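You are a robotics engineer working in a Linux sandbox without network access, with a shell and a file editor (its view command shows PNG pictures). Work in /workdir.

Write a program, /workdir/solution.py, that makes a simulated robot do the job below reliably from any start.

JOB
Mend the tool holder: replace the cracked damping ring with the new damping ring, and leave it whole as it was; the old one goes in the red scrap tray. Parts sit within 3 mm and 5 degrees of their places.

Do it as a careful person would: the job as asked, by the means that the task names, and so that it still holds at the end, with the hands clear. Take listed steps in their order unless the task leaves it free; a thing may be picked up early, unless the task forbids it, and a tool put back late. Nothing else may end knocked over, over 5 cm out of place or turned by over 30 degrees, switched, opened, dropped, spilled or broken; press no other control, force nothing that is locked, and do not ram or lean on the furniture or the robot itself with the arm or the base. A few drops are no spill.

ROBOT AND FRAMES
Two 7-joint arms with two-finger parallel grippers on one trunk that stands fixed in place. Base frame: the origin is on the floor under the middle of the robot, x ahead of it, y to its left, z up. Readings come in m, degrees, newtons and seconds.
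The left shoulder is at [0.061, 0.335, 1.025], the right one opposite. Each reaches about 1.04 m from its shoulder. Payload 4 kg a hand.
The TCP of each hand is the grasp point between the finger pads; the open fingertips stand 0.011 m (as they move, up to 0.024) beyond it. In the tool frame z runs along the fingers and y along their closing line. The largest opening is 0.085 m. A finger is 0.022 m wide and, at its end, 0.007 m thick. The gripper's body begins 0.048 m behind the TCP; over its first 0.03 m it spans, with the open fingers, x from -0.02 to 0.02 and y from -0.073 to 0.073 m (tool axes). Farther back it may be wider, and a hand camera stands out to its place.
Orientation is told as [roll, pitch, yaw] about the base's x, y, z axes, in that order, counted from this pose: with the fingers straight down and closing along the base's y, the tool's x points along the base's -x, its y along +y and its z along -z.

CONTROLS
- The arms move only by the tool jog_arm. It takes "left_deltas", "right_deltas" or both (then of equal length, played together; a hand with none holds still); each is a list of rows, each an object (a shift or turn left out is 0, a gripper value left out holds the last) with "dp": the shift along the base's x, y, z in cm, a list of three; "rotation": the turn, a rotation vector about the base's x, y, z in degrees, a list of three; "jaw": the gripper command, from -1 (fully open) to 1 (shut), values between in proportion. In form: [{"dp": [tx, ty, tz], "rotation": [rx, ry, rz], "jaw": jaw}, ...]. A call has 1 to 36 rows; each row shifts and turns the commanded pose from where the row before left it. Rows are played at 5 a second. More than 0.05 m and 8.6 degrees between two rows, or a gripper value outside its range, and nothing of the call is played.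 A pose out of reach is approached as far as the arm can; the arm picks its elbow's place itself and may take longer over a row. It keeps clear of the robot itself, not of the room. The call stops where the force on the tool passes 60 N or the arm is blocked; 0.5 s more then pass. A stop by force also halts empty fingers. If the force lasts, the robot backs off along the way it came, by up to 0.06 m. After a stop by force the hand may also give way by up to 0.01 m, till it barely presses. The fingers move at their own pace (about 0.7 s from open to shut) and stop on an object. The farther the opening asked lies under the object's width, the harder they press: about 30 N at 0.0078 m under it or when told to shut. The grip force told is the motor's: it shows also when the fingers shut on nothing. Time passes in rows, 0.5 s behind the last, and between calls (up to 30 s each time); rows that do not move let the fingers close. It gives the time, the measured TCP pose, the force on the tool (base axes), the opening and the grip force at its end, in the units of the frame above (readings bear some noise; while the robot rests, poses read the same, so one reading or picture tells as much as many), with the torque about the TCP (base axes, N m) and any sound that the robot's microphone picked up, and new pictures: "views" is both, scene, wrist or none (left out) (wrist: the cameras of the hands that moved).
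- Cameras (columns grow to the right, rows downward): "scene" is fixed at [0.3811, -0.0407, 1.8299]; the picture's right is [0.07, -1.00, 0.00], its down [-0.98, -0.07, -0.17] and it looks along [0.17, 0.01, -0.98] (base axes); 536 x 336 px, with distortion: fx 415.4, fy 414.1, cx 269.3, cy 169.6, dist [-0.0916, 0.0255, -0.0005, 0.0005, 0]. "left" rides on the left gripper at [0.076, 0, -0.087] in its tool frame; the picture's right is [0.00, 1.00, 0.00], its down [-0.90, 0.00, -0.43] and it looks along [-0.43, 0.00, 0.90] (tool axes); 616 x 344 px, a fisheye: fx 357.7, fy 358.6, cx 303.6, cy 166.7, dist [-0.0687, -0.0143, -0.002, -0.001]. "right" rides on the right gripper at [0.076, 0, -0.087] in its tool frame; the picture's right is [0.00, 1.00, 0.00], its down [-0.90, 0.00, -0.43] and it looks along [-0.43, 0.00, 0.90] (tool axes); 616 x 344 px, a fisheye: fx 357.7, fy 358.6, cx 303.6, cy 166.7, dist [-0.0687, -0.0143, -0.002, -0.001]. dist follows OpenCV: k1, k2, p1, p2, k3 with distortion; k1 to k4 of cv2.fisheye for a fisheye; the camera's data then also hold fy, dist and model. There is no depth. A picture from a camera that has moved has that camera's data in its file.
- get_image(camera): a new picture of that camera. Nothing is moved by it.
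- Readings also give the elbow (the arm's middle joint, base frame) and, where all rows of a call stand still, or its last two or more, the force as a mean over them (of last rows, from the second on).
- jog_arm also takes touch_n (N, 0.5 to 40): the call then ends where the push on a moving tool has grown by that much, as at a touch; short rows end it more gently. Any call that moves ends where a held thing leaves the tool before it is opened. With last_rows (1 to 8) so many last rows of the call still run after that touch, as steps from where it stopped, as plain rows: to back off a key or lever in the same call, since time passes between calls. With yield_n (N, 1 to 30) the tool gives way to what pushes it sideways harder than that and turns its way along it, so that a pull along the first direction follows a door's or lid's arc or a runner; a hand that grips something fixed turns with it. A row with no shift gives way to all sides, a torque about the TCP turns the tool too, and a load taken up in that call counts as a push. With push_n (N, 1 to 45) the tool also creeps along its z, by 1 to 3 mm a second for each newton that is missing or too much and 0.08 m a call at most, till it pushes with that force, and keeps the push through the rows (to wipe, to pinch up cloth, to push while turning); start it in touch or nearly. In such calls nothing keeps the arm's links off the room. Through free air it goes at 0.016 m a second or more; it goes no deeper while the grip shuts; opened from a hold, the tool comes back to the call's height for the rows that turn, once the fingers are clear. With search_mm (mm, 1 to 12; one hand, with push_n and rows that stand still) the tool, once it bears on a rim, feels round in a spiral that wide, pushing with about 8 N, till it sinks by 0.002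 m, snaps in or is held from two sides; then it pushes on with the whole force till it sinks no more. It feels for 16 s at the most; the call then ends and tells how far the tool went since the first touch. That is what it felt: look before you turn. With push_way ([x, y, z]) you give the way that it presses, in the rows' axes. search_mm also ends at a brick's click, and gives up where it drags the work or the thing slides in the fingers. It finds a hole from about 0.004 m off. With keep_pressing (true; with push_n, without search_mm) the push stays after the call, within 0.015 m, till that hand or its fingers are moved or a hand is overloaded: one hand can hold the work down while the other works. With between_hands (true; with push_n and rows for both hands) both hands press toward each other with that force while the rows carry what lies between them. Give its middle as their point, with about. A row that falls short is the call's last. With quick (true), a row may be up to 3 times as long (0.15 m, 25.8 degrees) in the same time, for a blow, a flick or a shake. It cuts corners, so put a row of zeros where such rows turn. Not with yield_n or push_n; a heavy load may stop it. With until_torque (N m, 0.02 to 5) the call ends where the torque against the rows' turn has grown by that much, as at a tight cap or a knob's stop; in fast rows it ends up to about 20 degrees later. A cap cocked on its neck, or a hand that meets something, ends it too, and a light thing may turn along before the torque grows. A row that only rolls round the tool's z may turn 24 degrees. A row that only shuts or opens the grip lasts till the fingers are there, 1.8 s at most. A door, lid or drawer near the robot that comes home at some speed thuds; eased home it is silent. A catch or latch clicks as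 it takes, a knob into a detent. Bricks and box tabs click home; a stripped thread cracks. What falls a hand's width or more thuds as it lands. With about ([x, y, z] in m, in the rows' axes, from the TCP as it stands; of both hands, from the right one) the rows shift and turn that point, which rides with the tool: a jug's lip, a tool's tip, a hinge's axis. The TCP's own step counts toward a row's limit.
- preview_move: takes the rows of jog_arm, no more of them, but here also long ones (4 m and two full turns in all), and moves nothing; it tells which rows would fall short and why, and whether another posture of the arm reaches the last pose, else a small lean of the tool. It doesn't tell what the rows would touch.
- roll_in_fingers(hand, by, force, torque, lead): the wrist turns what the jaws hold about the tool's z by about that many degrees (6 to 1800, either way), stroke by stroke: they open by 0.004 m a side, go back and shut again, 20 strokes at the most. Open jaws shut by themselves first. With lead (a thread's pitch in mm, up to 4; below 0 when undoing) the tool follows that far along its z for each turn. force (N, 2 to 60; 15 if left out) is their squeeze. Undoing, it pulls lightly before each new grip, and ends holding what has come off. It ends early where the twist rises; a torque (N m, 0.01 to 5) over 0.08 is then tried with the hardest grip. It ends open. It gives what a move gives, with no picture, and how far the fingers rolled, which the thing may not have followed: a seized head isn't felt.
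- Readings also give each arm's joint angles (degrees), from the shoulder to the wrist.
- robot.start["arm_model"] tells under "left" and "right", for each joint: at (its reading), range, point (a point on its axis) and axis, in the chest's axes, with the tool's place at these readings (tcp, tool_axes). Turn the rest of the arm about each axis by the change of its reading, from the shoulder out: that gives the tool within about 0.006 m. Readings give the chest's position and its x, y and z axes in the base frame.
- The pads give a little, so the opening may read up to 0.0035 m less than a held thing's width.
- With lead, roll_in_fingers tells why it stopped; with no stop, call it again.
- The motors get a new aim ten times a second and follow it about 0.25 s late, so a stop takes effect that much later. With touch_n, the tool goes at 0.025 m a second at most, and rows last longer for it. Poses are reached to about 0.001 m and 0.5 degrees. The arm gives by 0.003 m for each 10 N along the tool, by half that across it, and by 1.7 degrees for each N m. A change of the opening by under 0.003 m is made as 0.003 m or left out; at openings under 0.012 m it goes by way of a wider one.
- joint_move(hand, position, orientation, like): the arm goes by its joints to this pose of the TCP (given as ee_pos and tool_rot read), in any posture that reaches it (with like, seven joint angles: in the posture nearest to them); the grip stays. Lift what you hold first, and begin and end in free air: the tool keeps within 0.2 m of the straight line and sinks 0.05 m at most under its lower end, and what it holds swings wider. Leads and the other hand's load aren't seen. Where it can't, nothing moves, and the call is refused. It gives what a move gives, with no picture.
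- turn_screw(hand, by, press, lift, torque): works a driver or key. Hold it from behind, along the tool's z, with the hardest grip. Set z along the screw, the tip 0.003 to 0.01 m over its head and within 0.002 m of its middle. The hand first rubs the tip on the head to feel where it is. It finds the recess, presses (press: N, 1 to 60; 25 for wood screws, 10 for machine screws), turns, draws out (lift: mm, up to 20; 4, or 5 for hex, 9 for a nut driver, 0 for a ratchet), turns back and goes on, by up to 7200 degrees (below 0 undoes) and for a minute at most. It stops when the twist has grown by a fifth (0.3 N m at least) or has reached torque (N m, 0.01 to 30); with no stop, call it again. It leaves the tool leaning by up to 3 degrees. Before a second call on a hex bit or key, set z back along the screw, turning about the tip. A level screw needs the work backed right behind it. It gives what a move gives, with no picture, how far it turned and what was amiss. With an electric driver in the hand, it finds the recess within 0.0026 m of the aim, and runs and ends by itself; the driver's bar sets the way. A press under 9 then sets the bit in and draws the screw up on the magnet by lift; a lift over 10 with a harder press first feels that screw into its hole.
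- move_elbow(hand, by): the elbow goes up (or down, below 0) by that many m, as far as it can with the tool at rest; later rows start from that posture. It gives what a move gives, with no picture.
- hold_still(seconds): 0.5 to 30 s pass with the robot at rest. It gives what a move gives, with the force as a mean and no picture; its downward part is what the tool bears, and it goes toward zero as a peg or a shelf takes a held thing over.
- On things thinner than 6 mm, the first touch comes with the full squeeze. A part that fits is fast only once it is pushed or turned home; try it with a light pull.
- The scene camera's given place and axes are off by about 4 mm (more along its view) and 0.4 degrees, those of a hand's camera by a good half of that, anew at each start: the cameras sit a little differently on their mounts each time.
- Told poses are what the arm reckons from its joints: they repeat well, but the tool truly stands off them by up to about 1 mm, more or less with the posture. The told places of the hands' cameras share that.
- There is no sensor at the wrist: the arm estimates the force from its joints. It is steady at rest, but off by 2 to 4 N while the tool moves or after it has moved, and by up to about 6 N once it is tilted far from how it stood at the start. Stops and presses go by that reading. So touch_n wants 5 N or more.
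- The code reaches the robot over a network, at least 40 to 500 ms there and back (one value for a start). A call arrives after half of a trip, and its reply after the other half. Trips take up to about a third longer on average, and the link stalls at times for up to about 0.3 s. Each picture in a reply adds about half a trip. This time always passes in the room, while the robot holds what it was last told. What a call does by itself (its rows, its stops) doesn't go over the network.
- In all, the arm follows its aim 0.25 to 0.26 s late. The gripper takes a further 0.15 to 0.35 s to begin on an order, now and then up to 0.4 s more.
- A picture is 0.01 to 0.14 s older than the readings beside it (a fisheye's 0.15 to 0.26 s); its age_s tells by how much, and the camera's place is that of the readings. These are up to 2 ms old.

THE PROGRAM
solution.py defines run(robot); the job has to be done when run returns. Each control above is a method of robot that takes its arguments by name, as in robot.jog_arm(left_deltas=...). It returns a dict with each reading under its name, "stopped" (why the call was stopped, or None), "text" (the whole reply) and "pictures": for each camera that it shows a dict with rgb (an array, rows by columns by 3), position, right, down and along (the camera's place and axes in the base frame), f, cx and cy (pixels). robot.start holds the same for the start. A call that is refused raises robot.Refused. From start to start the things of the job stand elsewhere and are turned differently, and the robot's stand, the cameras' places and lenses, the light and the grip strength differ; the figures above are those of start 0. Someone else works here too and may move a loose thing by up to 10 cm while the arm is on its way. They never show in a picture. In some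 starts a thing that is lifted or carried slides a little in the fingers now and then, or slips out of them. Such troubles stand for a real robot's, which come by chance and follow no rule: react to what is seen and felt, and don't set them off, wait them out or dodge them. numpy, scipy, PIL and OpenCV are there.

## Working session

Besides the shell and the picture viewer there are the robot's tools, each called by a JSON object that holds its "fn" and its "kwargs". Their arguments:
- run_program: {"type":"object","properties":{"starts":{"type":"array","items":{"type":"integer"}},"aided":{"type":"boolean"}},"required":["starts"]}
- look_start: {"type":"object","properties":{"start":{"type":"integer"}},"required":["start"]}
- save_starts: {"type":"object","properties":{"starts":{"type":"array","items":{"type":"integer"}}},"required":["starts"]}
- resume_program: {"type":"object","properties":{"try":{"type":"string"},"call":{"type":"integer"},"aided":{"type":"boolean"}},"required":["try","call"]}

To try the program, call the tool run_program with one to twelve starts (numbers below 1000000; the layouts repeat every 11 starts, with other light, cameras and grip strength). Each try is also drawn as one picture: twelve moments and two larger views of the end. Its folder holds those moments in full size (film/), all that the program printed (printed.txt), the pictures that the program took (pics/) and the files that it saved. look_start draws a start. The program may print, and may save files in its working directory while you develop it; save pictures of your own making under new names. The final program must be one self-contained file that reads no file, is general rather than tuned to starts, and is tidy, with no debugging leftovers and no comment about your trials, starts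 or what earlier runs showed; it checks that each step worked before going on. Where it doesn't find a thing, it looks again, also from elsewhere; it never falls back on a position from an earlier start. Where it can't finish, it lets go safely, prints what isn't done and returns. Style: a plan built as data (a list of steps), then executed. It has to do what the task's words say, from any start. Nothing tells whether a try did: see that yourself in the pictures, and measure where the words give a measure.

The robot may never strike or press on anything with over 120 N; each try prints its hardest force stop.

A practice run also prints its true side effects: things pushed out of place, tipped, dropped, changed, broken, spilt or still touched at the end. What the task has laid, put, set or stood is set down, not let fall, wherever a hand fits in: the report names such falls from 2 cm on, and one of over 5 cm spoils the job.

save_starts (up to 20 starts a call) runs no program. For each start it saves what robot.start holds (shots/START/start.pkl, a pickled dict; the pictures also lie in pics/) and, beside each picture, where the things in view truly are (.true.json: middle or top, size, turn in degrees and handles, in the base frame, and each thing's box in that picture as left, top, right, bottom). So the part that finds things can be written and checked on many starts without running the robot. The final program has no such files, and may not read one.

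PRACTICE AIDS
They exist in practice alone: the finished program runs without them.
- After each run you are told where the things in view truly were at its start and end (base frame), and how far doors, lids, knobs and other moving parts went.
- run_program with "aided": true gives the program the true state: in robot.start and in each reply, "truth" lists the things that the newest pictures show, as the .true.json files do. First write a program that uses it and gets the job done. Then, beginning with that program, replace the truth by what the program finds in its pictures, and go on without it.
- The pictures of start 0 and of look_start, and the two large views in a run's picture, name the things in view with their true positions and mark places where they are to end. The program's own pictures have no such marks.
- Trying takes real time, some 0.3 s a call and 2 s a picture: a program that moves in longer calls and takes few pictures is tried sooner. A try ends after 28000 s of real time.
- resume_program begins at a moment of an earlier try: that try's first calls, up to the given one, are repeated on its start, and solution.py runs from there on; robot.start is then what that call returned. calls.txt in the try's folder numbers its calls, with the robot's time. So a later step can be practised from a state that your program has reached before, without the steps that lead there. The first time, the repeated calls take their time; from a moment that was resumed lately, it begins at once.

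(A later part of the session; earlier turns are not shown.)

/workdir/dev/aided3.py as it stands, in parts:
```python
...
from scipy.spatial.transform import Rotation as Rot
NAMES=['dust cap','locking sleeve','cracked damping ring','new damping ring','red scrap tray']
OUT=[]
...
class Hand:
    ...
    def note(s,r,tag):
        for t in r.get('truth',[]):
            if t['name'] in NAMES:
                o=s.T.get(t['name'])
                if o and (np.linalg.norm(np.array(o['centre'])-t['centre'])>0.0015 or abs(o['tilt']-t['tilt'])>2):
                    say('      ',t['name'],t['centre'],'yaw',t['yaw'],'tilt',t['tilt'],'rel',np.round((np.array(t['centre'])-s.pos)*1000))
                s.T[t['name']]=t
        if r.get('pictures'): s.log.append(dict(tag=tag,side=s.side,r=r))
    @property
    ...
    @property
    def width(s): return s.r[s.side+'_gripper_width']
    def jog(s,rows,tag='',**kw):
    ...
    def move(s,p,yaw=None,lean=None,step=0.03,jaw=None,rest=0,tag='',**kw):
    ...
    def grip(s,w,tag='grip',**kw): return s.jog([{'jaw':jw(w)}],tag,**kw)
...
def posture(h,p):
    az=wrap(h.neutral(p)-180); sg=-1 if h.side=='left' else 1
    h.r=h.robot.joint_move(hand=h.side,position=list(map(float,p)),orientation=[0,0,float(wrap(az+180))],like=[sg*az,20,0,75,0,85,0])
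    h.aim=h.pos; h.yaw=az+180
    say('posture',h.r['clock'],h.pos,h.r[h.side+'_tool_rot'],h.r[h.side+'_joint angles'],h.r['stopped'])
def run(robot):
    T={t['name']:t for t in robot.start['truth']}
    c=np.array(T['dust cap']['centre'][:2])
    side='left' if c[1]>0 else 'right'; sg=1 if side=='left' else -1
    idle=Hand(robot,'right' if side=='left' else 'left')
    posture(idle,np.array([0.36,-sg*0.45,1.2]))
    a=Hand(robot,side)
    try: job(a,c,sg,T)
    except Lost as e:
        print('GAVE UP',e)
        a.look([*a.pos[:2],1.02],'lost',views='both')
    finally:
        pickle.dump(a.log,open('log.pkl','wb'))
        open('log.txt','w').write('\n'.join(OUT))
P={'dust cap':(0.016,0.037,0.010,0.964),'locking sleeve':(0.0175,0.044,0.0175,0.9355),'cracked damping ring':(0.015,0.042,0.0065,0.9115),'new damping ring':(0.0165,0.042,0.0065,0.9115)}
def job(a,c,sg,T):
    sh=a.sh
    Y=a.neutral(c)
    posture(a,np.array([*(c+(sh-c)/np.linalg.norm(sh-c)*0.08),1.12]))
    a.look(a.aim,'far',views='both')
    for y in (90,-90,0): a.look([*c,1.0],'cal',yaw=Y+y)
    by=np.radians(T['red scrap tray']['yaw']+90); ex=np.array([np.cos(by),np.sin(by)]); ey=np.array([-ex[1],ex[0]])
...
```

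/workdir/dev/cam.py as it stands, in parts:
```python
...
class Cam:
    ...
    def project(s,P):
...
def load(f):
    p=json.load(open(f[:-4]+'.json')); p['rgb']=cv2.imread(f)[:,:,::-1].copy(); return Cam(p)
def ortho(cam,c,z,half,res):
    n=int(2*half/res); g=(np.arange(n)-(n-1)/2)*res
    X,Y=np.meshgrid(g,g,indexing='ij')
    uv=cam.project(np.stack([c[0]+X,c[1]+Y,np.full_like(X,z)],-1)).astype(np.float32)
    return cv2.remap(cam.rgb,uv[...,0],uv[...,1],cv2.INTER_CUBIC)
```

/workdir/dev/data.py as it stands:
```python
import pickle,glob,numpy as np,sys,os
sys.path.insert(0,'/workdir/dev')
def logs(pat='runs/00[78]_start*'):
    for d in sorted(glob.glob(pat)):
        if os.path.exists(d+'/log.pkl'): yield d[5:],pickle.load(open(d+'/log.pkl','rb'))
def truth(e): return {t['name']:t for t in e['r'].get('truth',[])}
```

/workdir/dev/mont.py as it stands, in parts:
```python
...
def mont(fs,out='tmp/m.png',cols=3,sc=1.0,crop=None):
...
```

View /workdir/tmp/m.png

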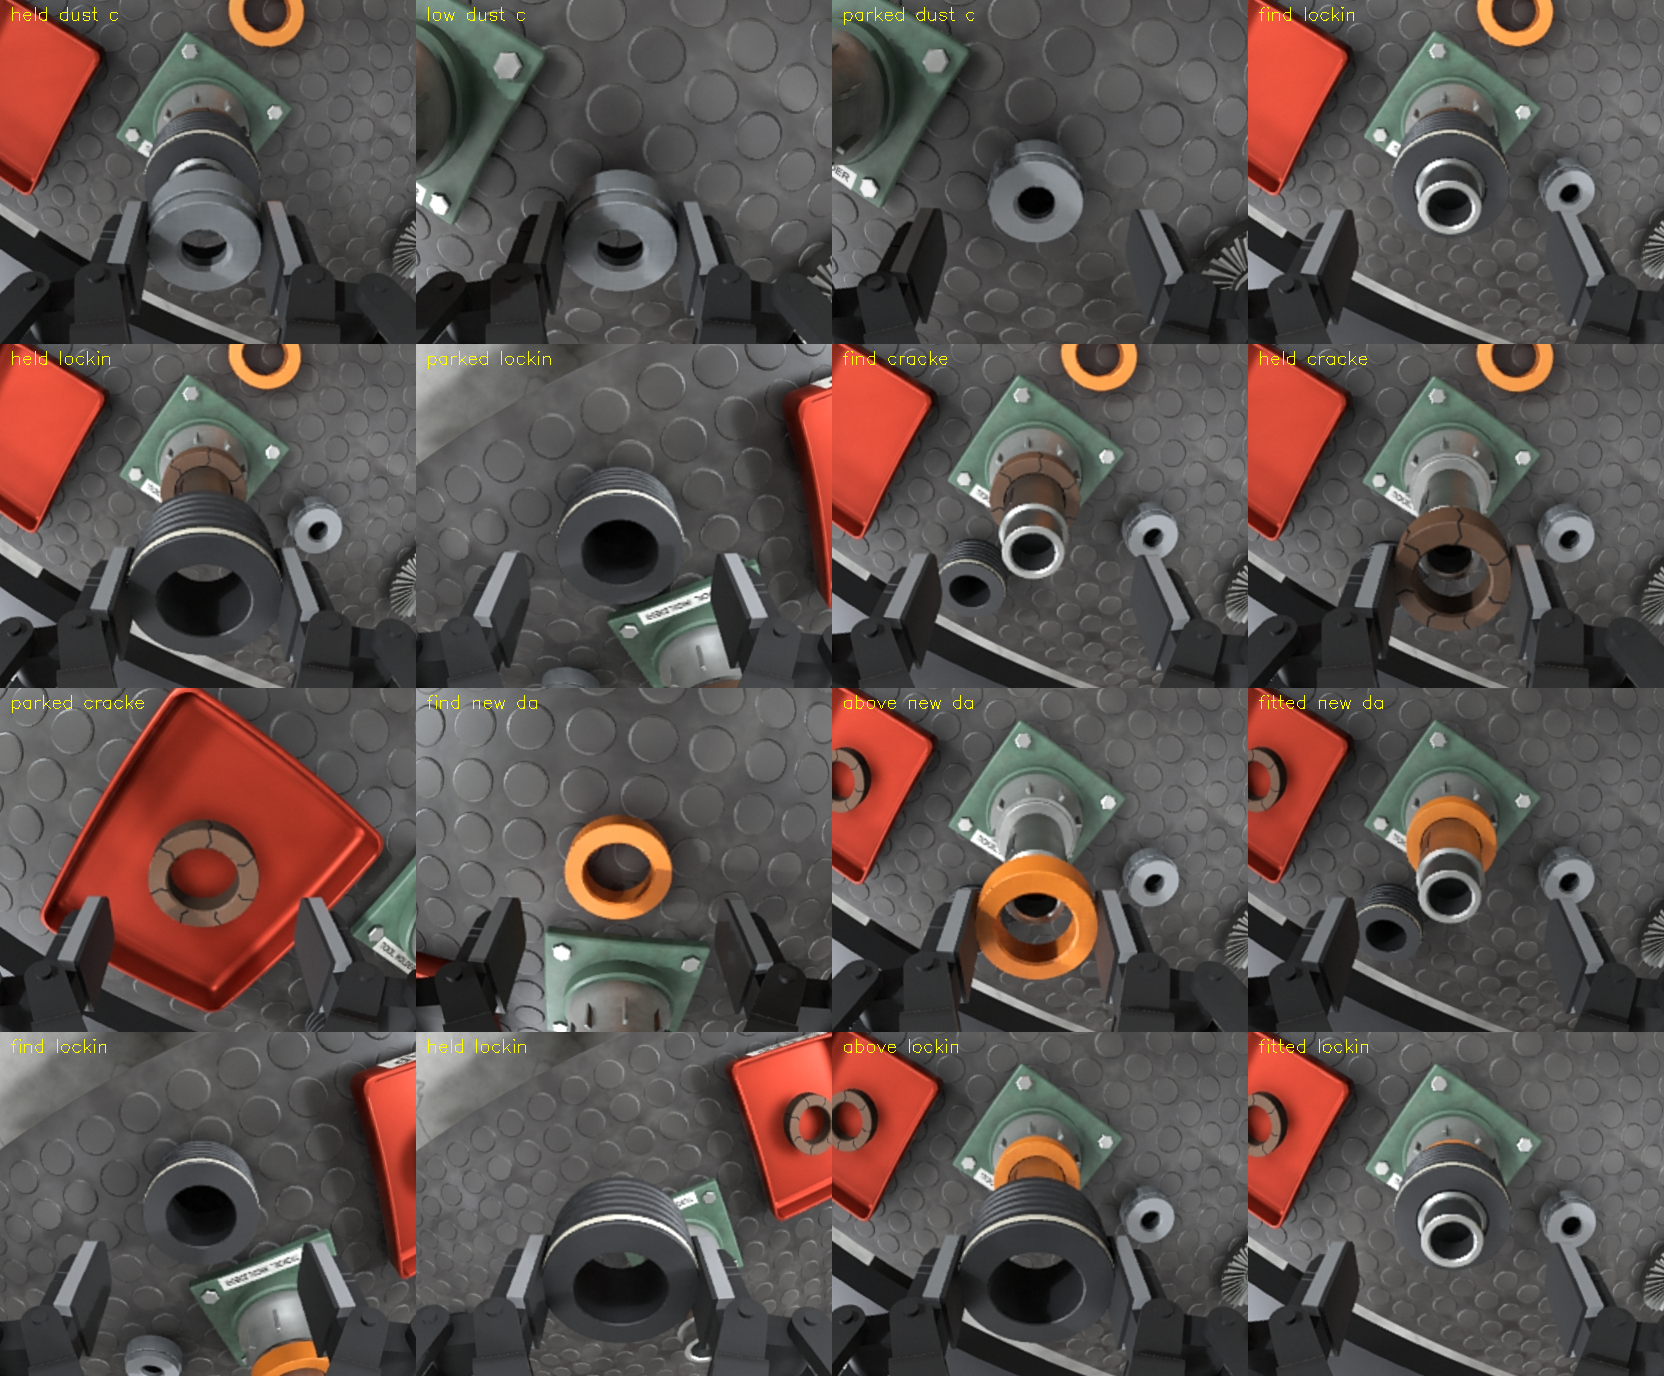

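```bash
cd /workdir && python3 - <<'E'
import sys; sys.path.insert(0,'dev')
from data import *; from mont import mont; from cam import *
import cv2
ims=[]
for run in ['008_start12','008_start11','008_start5']:
  d,L=list(logs('runs/'+run))[0]
  for tag,name,dz in [('parked lockin','locking sleeve',0.0175),('held lockin','locking sleeve',0.0175),('find cracke','cracked damping ring',0.953-0.9115),('parked dust c','dust cap',0.01)]:
    e=[e for e in L if e['tag']==tag][0]
    c=Cam(e['r']['pictures'][e['side']]); t=truth(e)[name]
    im=ortho(c,t['centre'],t['centre'][2]+dz,0.035,0.000175)
    im=(255*(im/255.)**0.6).astype(np.uint8)[:,:,::-1].copy()
    cv2.putText(im,'%s yaw %d'%(tag,t['yaw']),(5,20),0,0.6,(0,255,255),1); ims.append(im)
mont(ims,cols=4)
E
```

```text
(no output)
```

View /workdir/tmp/m.png

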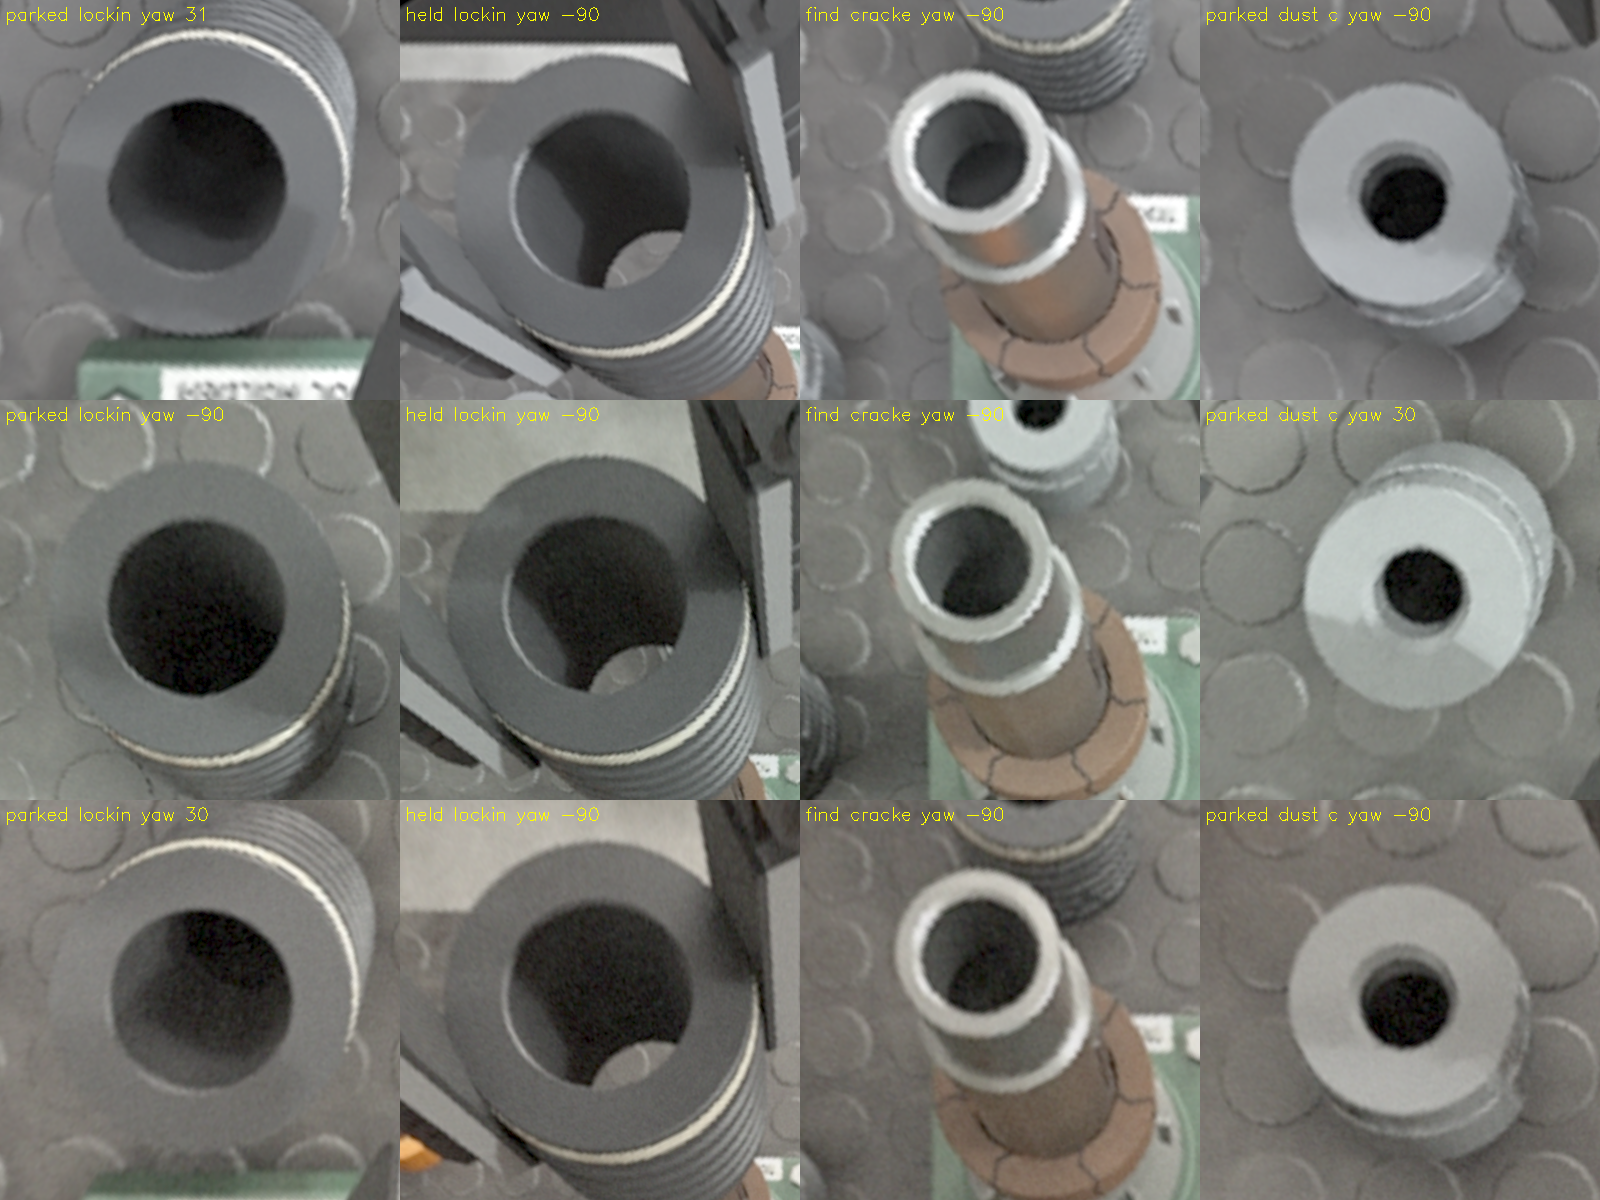

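```bash
cd /workdir && python3 - <<'E'
s=open('dev/aided3.py').read()
s=s[:s.index('def run(robot)')]
open('dev/base2.py','w').write(s)
open('solution.py','w').write(s+'''
def run(robot):
    idle=Hand(robot,'right'); posture(idle,np.array([0.36,-0.45,1.2]))
    a=Hand(robot,'left'); posture(a,np.array([0.6,0.335,1.05]))
    a.grip(0.05)
    try:
      for lean in (0,-15,-25,-35,-45,-60,30,45,55,65,75,90):
        x=0.6+0.2*np.sin(np.radians(lean)) if lean>0 else 0.6+0.3*np.sin(np.radians(lean))
        if lean<0: x=max(x,0.42)
        a.move([x,0.335,1.0],lean=lean,rest=2)
        a.move([x,0.335,0.96 if abs(lean)>50 or lean<-20 else 0.91],rest=2)
        r=a.move([x,0.335,0.855],step=0.004,touch_n=8)
        print(lean,a.pos,r['left_tool_rot'],r['left_ft_force'],r['left_torque'],(r['stopped'] or '')[32:60],r['left_joint angles'])
        a.move([x,0.335,1.0])
      a.move([0.6,0.335,1.05],lean=90); robot.get_image(camera='scene')
      a.move([0.6,0.335,1.05],lean=0)
      a.move([0.55,0.1,1.3],lean=0)
      robot.joint_move(hand='left',position=[0.55,0.0,1.35],orientation=[90,0,0]); robot.get_image(camera='scene')
    finally: open('log.txt','w').write('\\n'.join(OUT))
''')
E
```

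```text
(no output)
```

{"fn": "run_program", "kwargs": {"starts": [1], "aided": true}}

```text
start 1: the program crashed; ended at 123 s after 56 calls; force stops 0; side effects: none; picture: runs/015_start1/film.png
truly, at the start (base frame, m): new damping ring middle [0.607, 0.001, 0.857], turned -71.0 degrees; locking sleeve middle [0.52, -0.01, 0.936], turned -90.0 degrees; dust cap middle [0.52, -0.01, 0.964], turned -90.0 degrees; cracked damping ring middle [0.52, -0.01, 0.912], turned -90.0 degrees; scrap tray top [0.46, 0.125, 0.854], turned -90.0 degrees; red scrap tray middle [0.46, 0.125, 0.861], turned -90.0 degrees; face gear middle [0.555, -0.26, 0.857], turned -90.0 degrees; scorched armature middle [0.47, -0.45, 0.871], turned -90.0 degrees
truly, at the end (base frame, m): new damping ring middle [0.607, 0.001, 0.857], turned -71.0 degrees; locking sleeve middle [0.52, -0.01, 0.936], turned -90.0 degrees; dust cap middle [0.52, -0.01, 0.964], turned -90.0 degrees; cracked damping ring middle [0.52, -0.01, 0.912], turned -90.0 degrees; scrap tray top [0.46, 0.125, 0.854], turned -90.0 degrees; hammer gear case middle [0.77, 0.406, 0.894], turned -67.0 degrees; red scrap tray middle [0.46, 0.125, 0.861], turned -90.0 degrees; grease brush middle [0.395, -0.47, 0.858], turned -90.0 degrees; scorched armature middle [0.47, -0.45, 0.871], turned -90.0 degrees; shift lever middle [0.91, 0.31, 0.857], turned -90.0 degrees; new armature middle [0.545, -0.45, 0.871], turned -90.0 degrees; hammer plug middle [0.687, 0.665, 0.866], turned -60.0 degrees; gear cover middle [0.978, 0.304, 0.865], turned -90.0 degrees; flange screw middle [0.941, 0.486, 0.856], turned -150.0 degrees; face gear middle [0.555, -0.26, 0.857], turned -90.0 degrees; fuse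 test key middle [0.671, -0.506, 0.88], slid to -0.0 (shut 0.0, open 0.002)
truly, parts that move: fuse test key slides from 0 (shut) to 2 (open) mm: -0 at the start, -0 to -0 on the way, -0 at the end; crank gear in the case turns from 0 (shut) to 360 (open) degrees: -0 at the start, -0 to -0 on the way, -0 at the end; hammer armature turns from 0 (shut) to 360 (open) degrees: -0 at the start, -0 to -0 on the way, -0 at the end
 he force on the tool changed [0.9, 40.2, 2.8, 81.5, -2.1, 58.5, 2.3]
-15 [0.5227 0.3349 0.8735] [-0.2, -14.9, -180.0] [0.4, -0.2, 2.3] [0.12, 0.15, 0.05] he force on the tool changed [1.0, 41.1, 2.7, 81.4, -1.3, 72.4, 1.9]
-25 [0.4732 0.3353 0.874 ] [0.1, -25.1, 179.9] [2.3, -0.6, 0.1] [0.08, 0.33, 0.01] he force on the tool changed [0.7, 42.8, 2.5, 81.9, -1.1, 80.4, 2.0]
-35 [0.4278 0.3349 0.8737] [0.2, -35.0, 179.8] [2.0, 0.0, 2.0] [0.03, 0.22, -0.07] he force on the tool changed [0.6, 45.1, 2.3, 83.1, -0.9, 86.8, 1.9]
-45 [0.4199 0.3346 0.8728] [0.3, -44.9, 179.8] [2.3, -2.5, 1.2] [0.32, 0.43, -0.33] he force on the tool changed [0.6, 51.8, 2.3, 76.2, -0.8, 97.0, 1.9]
-60 [0.4204 0.3354 0.8722] [-0.2, -49.2, -179.9] [1.0, -2.2, 0.2] [0.08, 0.27, -0.27] he force on the tool changed [0.6, 55.1, 2.3, 72.4, -0.6, 101.8, 1.7]
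30 [0.6989 0.3343 0.8734] [-0.1, 40.9, -179.9] [-1.8, -3.2, 1.0] [0.46, -0.24, 0.38] he force on the tool changed [-1.2, 36.8, -0.8, 107.3, -2.1, -5.1, 2.7]
45 [0.7404 0.3351 0.9096] [-0.2, 56.2, -179.9] [-3.4, -4.1, -0.1] [0.22, -0.2, 0.44] e force on the tool changed  [-2.4, 38.9, -2.5, 110.6, -1.8, -25.6, 3.2]
55 [0.7652 0.3348 0.9417] [-0.3, 65.7, 179.6] [-3.4, -3.0, 0.8] [0.2, -0.19, 0.63] e force on the tool changed  [-3.3, 40.5, -3.4, 110.9, -0.3, -37.0, 2.8]
65 [0.7821 0.3349 0.9387] [-1.4, 76.3, 178.6] [-2.8, -5.1, 0.6] [0.29, -0.28, 0.95] e force on the tool changed  [-3.1, 48.1, -3.2, 111.7, 0.4, -56.0, 2.7]
75 [0.7924 0.3348 0.9363] [-4.9, 85.9, 175.2] [-3.4, -4.6, -1.2] [0.03, -0.34, 0.81] e force on the tool changed  [-2.8, 55.7, -3.0, 110.2, 1.0, -71.8, 2.6]
90 [0.7998 0.3357 0.9466] [-178.6, 79.0, 1.6] [-3.2, -2.9, 0.3] [-0.02, -0.01, 0.71] e force on the tool changed  [-2.6, 65.9, -2.5, 104.6, 1.8, -91.4, 2.3]
Traceback (most recent call last):
  File "solution.py", line 75, in run
    robot.joint_move(hand='left',position=[0.55,0.0,1.35],orientation=[90,0,0]); robot.get_image(camera='scene')
    ~~~~~~~~~~~~~~~~^^^^^^^^^^^^^^^^^^^^^^^^^^^^^^^^^^^^^^^^^^^^^^^^^^^^^^^^^^^
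Refused: it found no way there; nothing moved
```

View /workdir/runs/015_start1/film.png

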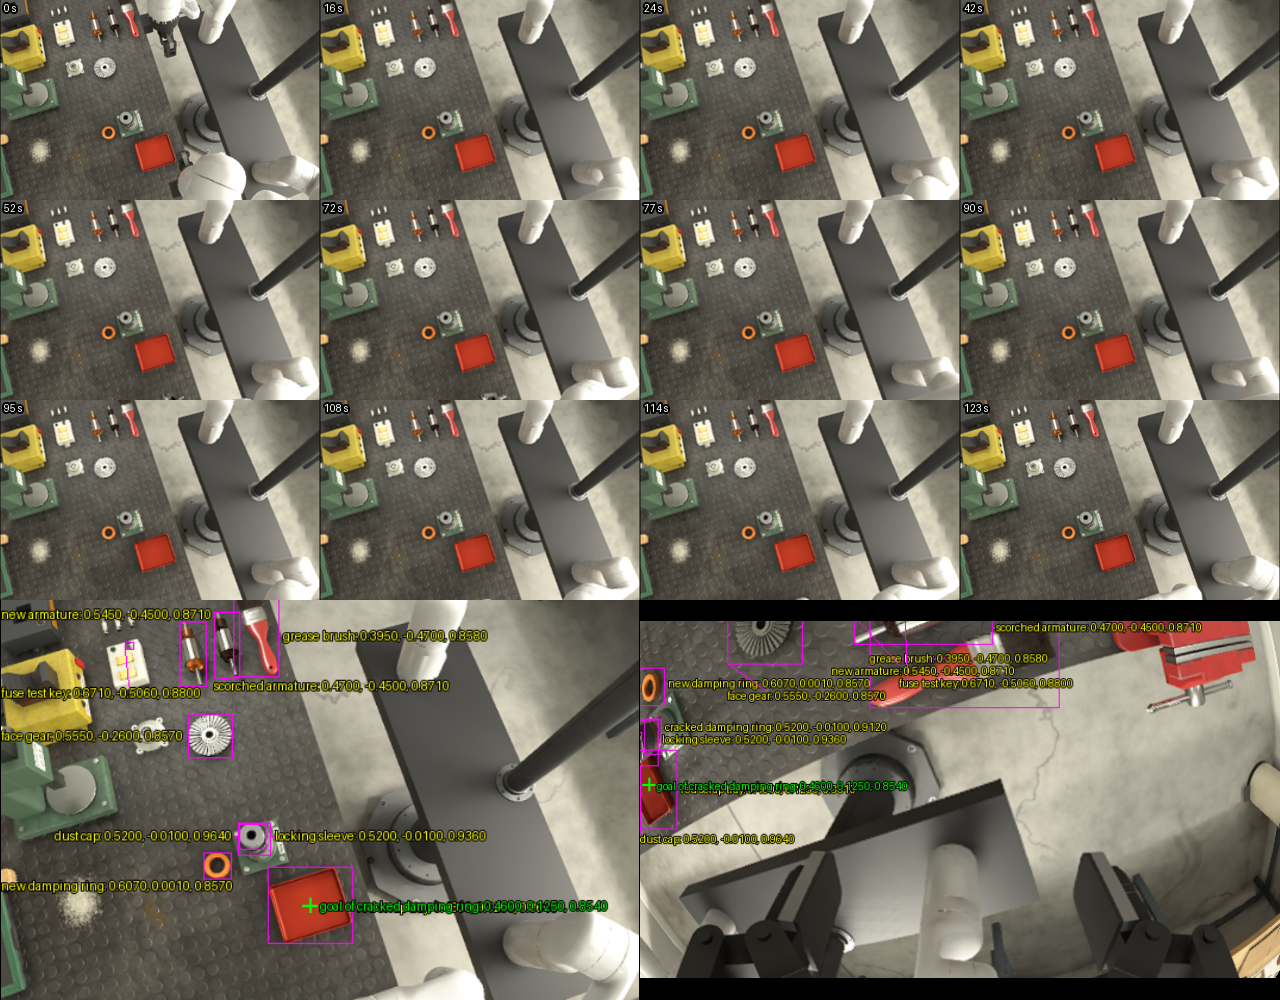

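```bash
cd /workdir && python3 - <<'E'
import pickle
s=pickle.load(open('shots/1/start.pkl','rb'))
for side in ('left','right'):
  print([ (j['range']) for j in s['arm_model'][side]['joints']] if 'joints' in s['arm_model'][side] else s['arm_model'][side])
s=open('dev/base2.py').read()
open('solution.py','w').write(s+'''
def run(robot):
    idle=Hand(robot,'right'); posture(idle,np.array([0.36,-0.45,1.2]))
    a=Hand(robot,'left'); posture(a,np.array([0.6,0.335,1.05]))
    a.grip(0.05)
    try:
      for yaw,x,y,lean in [(180,0.63,0.28,l) for l in (30,45,55,65,75,85)]+[(180,0.55,0.28,0),(90,0.52,0.45,0)]+[(90,0.52,0.45,l) for l in (-45,-55,-65)]:
        a.move([x,y,1.0],lean=lean,yaw=yaw,rest=2)
        if lean==0: continue
        a.move([x,y,0.93],rest=2)
        r=a.move([x,y,0.855],step=0.004,touch_n=9)
        print(lean,a.pos,r['left_tool_rot'],r['left_ft_force'],r['left_torque'],(r['stopped'] or '')[32:40],r['left_joint angles'])
        a.move([x,y,1.0])
    finally: open('log.txt','w').write('\\n'.join(OUT))
''')
E
```

```text
{'at': [-43.32, 23.01, -87.23, 84.52, 23.05, 93.94, 138.13], 'range': [[-175.0, 175.0], [-126.0, 126.0], [-175.0, 175.0], [2.0, 145.0], [-175.0, 175.0], [-117.0, 117.0], [-175.0, 175.0]], 'point': [[0.06, 0.33, -0.1284], [0.0563, 0.3339, 0.0], [0.1118, 0.395, 0.1936], [0.1675, 0.4472, 0.3898], [0.3181, 0.3038, 0.4067], [0.3965, 0.233, 0.414], [0.3965, 0.2328, 0.2465]], 'axis': [[0.0, 0.0, -1.0], [-0.6861, 0.7275, 0.0], [0.2844, 0.2682, 0.9204], [0.6357, 0.6659, -0.3905], [0.7416, -0.6673, 0.0692], [0.6689, 0.7434, 0.0001], [0.0005, -0.0003, -1.0]], 'slides': [False, False, False, False, False, False, False], 'tcp': [0.3965, 0.2328, 0.1045], 'tool_axes': [[-1.0, 0.0019, -0.0005], [0.0019, 1.0, -0.0003], [0.0005, -0.0003, -1.0]]}
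{'at': [11.16, 4.23, -23.01, 80.75, 1.63, 95.46, 146.0], 'range': [[-175.0, 175.0], [-126.0, 126.0], [-175.0, 175.0], [2.0, 145.0], [-175.0, 175.0], [-117.0, 117.0], [-175.0, 175.0]], 'point': [[0.06, -0.33, -0.1284], [0.061, -0.3353, 0.0], [0.0775, -0.3385, 0.2098], [0.0891, -0.3302, 0.4198], [0.2577, -0.209, 0.4394], [0.3451, -0.15, 0.4493], [0.3447, -0.1499, 0.2819]], 'axis': [[0.0, 0.0, 1.0], [-0.1936, 0.9811, 0.0], [-0.0723, -0.0143, -0.9973], [-0.5606, 0.8276, 0.0288], [-0.8258, -0.5562, -0.0933], [-0.5587, 0.8294, 0.0005], [0.0018, 0.0007, 1.0]], 'slides': [False, False, False, False, False, False, False], 'tcp': [0.3444, -0.15, 0.1398], 'tool_axes': [[-1.0, 0.0006, 0.0018], [0.0006, 1.0, -0.0007], [-0.0018, -0.0007, -1.0]]}
```

{"fn": "run_program", "kwargs": {"starts": [1], "aided": true}}

```text
start 1: the program ran to its end; ended at 104 s after 41 calls; force stops 0; side effects: none; picture: runs/016_start1/film.png
truly, at the start (base frame, m): new damping ring middle [0.607, 0.001, 0.857], turned -71.0 degrees; locking sleeve middle [0.52, -0.01, 0.936], turned -90.0 degrees; dust cap middle [0.52, -0.01, 0.964], turned -90.0 degrees; cracked damping ring middle [0.52, -0.01, 0.912], turned -90.0 degrees; scrap tray top [0.46, 0.125, 0.854], turned -90.0 degrees; red scrap tray middle [0.46, 0.125, 0.861], turned -90.0 degrees; face gear middle [0.555, -0.26, 0.857], turned -90.0 degrees; scorched armature middle [0.47, -0.45, 0.871], turned -90.0 degrees
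truly, at the end (base frame, m): new damping ring middle [0.607, 0.001, 0.857], turned -71.0 degrees; locking sleeve middle [0.52, -0.01, 0.936], turned -90.0 degrees; dust cap middle [0.52, -0.01, 0.964], turned -90.0 degrees; cracked damping ring middle [0.52, -0.01, 0.912], turned -90.0 degrees; scrap tray top [0.46, 0.125, 0.854], turned -90.0 degrees; hammer gear case middle [0.77, 0.406, 0.894], turned -67.0 degrees; hammer plug middle [0.687, 0.665, 0.866], turned -60.0 degrees; grease brush middle [0.395, -0.47, 0.858], turned -90.0 degrees; scorched armature middle [0.47, -0.45, 0.871], turned -90.0 degrees; red scrap tray middle [0.46, 0.125, 0.861], turned -90.0 degrees; new armature middle [0.545, -0.45, 0.871], turned -90.0 degrees; shift lever middle [0.91, 0.31, 0.857], turned -90.0 degrees; face gear middle [0.555, -0.26, 0.857], turned -90.0 degrees; fuse test key middle [0.671, -0.506, 0.88], slid to -0.0 (shut 0.0, open 0.002); flange screw middle [0.941, 0.486, 0.856], turned -150.0 degrees
truly, parts that move: fuse test key slides from 0 (shut) to 2 (open) mm: -0 at the start, -0 to -0 on the way, -0 at the end; crank gear in the case turns from 0 (shut) to 360 (open) degrees: -0 at the start, -0 to -0 on the way, -0 at the end; hammer armature turns from 0 (shut) to 360 (open) degrees: -0 at the start, -0 to -0 on the way, -0 at the end
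30 [0.6297 0.2794 0.874 ] [0.0, 30.4, -179.9] [-2.5, -3.7, 0.3] [0.47, -0.29, 0.4] he force [11.1, 31.1, 6.0, 109.9, 2.7, 9.0, -9.4]
45 [0.6301 0.2804 0.873 ] [-0.1, 45.0, -179.8] [-3.6, -3.0, 1.1] [0.37, -0.22, 0.48] he force [21.0, 33.2, 17.6, 123.9, 6.5, -20.7, -17.2]
55 [0.6298 0.28   0.8714] [-0.1, 55.4, 180.0] [-4.5, -1.4, -1.1] [0.22, -0.57, 0.28] he force [27.0, 39.9, 24.7, 131.6, 3.8, -43.6, -19.8]
65 [0.6298 0.2804 0.8694] [-0.3, 65.0, 179.8] [-2.7, -1.3, 1.5] [0.18, -0.18, 0.32] he force [28.1, 48.8, 25.0, 136.3, -2.0, -65.2, -20.5]
75 [0.6302 0.2799 0.8792] [-0.5, 74.6, 179.6] [-3.0, -4.5, -0.3] [0.32, -0.28, 0.66] he force [28.2, 56.9, 23.6, 138.3, -8.4, -83.2, -21.9]
85 [0.6295 0.2793 0.8955] [0.4, 84.6, -179.4] [-4.7, -4.8, -1.6] [0.13, -0.39, 0.8] he force [27.8, 64.5, 21.4, 138.0, -15.6, -99.1, -24.2]
-45 [0.5204 0.4497 0.8725] [0.0, -45.2, 90.1] [-0.3, -3.0, 1.8] [0.06, 0.14, 0.27] he force [19.5, 41.7, 11.3, 101.0, 45.4, 57.3, 47.6]
-55 [0.5197 0.4521 0.8719] [0.0, -54.3, 90.0] [0.4, -2.1, 5.4] [-0.67, 0.3, 0.26] he force [23.3, 46.6, 12.0, 100.5, 50.8, 62.5, 39.7]
-65 [0.5201 0.4489 0.8921] [-0.4, -64.3, 90.4] [1.9, -2.4, 4.7] [-0.89, 0.36, 0.51] he force [27.3, 50.5, 13.0, 98.7, 54.3, 70.3, 35.0]
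```

```bash
cd /workdir && python3 - <<'E'
import sys; sys.path.insert(0,'dev')
from data import *; from cam import *
import cv2
np.set_printoptions(precision=2,suppress=True,linewidth=200)
G={'dust cap':(.0145,.010),'locking sleeve':(.021,.0175),'cracked damping ring':(.020,.0065),'new damping ring':(.02,.0065),'red scrap tray':(.035,-.007)}
def feat(rgb):
    x=cv2.GaussianBlur(rgb.astype(np.float32),(0,0),0.8)
    l=np.log(x+8); sat=l.max(2)-l.min(2); ref=np.median(l[sat<0.3],axis=0); l=l-ref
    return np.dstack([l.mean(2),l[...,0]-l[...,1],l[...,1]-l[...,2]]),np.exp(ref)-8
for d,L in logs():
    out=[]
    for tag,n in [('parked dust c','dust cap'),('parked lockin','locking sleeve'),('parked cracke','cracked damping ring'),('find new da','new damping ring'),('parked cracke','red scrap tray')]:
        es=[e for e in L if e['tag']==tag]
        if not es: continue
        e=es[-1]; c=Cam(e['r']['pictures'][e['side']]); t=truth(e).get(n)
        if t is None: continue
        F,ref=feat(c.rgb); a=np.linspace(0,6.28,40)
        uv=c.project(np.array(t['centre'])+np.c_[G[n][0]*np.cos(a),G[n][0]*np.sin(a),a*0+G[n][1]]).astype(int)
        uv=uv[(uv[:,0]>0)&(uv[:,0]<616)&(uv[:,1]>0)&(uv[:,1]<344)]
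        out.append(n[:4]+str(np.median(F[uv[:,1],uv[:,0]],axis=0)))
    print(d,ref.round(),*out)
for s in range(11):
    st=pickle.load(open(f'shots/{s}/start.pkl','rb')); c=Cam(st['pictures']['scene']); F,ref=feat(c.rgb)
    T={t['name']:t for t in json.load(open(glob.glob(f'shots/{s}/pics/*scene.true.json')[0]))} if isinstance(json.load(open(glob.glob(f'shots/{s}/pics/*scene.true.json')[0])),list) else None
    if T is None: print(json.load(open(glob.glob(f'shots/{s}/pics/*scene.true.json')[0])).keys()); break
    out=[]
    for n,r,z in [('new damping ring',.02,.8635),('red scrap tray',.03,.854),('dust cap',.042,.858)]:
        a=np.linspace(0,6.28,40); t=T[n]['centre']
        uv=c.project(np.c_[t[0]+r*np.cos(a),t[1]+r*np.sin(a),a*0+z]).round().astype(int)
        out.append(n[:4]+str(np.median(F[uv[:,1],uv[:,0]],axis=0)))
    print(s,ref.round(),*out)
E
```

```text
007_start1 [75. 76. 68.] dust[ 0.64 -0.03 -0.04] lock[-0.07 -0.02 -0.03] crac[0.13 0.24 0.15] new [0.53 0.45 0.63] red [-0.17  1.06  0.28]
007_start10 [99. 96. 89.] dust[ 0.71 -0.03 -0.04] lock[ 0.15 -0.01 -0.03] crac[0.2  0.21 0.14] new [0.59 0.36 0.52] red [0.02 1.   0.26]
007_start2 [99. 95. 84.] dust[ 0.4  -0.03 -0.04] lock[-0.17 -0.01 -0.02] crac[-0.06  0.25  0.16] new [0.39 0.36 0.49] red [-0.11  1.03  0.28]
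007_start3 [97. 94. 86.] dust[ 0.45 -0.03 -0.03] lock[ 0.01 -0.01 -0.03] crac[0.14 0.21 0.12] new [0.51 0.33 0.47] red [0.08 0.99 0.25]
007_start4 [103. 101.  89.] dust[ 0.53 -0.03 -0.04] lock[-0.16 -0.02 -0.03] crac[0.04 0.26 0.16] new [0.6  0.33 0.46] red [-0.27  1.04  0.28]
007_start5 [103. 101.  89.]
007_start7 [85. 80. 71.] dust[ 0.5  -0.03 -0.04] lock[ 0.11 -0.01 -0.03] crac[0.16 0.22 0.13] new [0.51 0.34 0.46] red [0.06 0.99 0.27]
007_start8 [98. 90. 80.] dust[ 0.52 -0.03 -0.03] lock[-0.13 -0.02 -0.03] crac[0.06 0.25 0.15] new [0.58 0.46 0.65] red [-0.16  1.05  0.28]
007_start9 [98. 90. 80.]
008_start11 [ 97. 101.  93.] dust[ 0.61 -0.04 -0.05] lock[-0.19 -0.02 -0.05] crac[0.08 0.24 0.16] new [0.53 0.35 0.55] red [-0.38  1.05  0.28]
008_start12 [95. 95. 94.] dust[ 0.44 -0.04 -0.03] lock[-0.16 -0.03 -0.04] crac[0.09 0.25 0.17] new [0.5  0.39 0.58] red [-0.25  1.05  0.28]
008_start2 [95. 90. 81.] dust[ 0.59 -0.04 -0.04] lock[-0.26 -0.02 -0.03]
008_start3 [94. 91. 83.] dust[ 0.46 -0.03 -0.03] lock[-0.18 -0.03 -0.03]
008_start5 [85. 83. 76.] dust[ 0.48 -0.03 -0.03] lock[-0.1  -0.03 -0.03] crac[0.1  0.25 0.16] new [0.65 0.36 0.49] red [-0.26  1.07  0.27]
008_start6 [111. 106.  94.] dust[ 0.53 -0.04 -0.04] lock[-0.   -0.   -0.03]
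008_start7 [79. 74. 66.] dust[ 0.52 -0.03 -0.04] lock[-0.26 -0.02 -0.04] crac[0.19 0.21 0.13] new [0.51 0.34 0.51] red [0.08 1.   0.26]
008_start9 [76. 76. 72.] dust[ 0.7  -0.03 -0.04] lock[-0.14 -0.03 -0.03] crac[0.27 0.2  0.12] new [0.5  0.53 0.84] red [0.15 1.   0.25]
dict_keys(['time_s', 'things'])
```

```bash
cd /workdir && python3 - <<'E'
import sys; sys.path.insert(0,'dev')
from data import *; from mont import mont; from cam import *
import cv2
ims=[]
for run,tag in [('008_start12','above new da'),('008_start11','above new da'),('008_start12','held dust c'),('008_start11','above dust c'),('008_start12','above lockin'),('008_start11','cal'),('008_start9','held cracke'),('008_start7','held dust c')]:
    d,L=list(logs('runs/'+run))[0]
    e=[e for e in L if e['tag']==tag][0]
    im=e['r']['pictures'][e['side']]['rgb'][130:330,204:404,::-1]
    im=cv2.resize(im,None,fx=2,fy=2,interpolation=cv2.INTER_CUBIC)
    cv2.putText(im,'%s w %.4f'%(tag,e['r'][e['side']+'_gripper_width']),(5,20),0,0.6,(0,255,255),1); ims.append(im)
mont(ims,cols=4)
E
```

```text
(no output)
```

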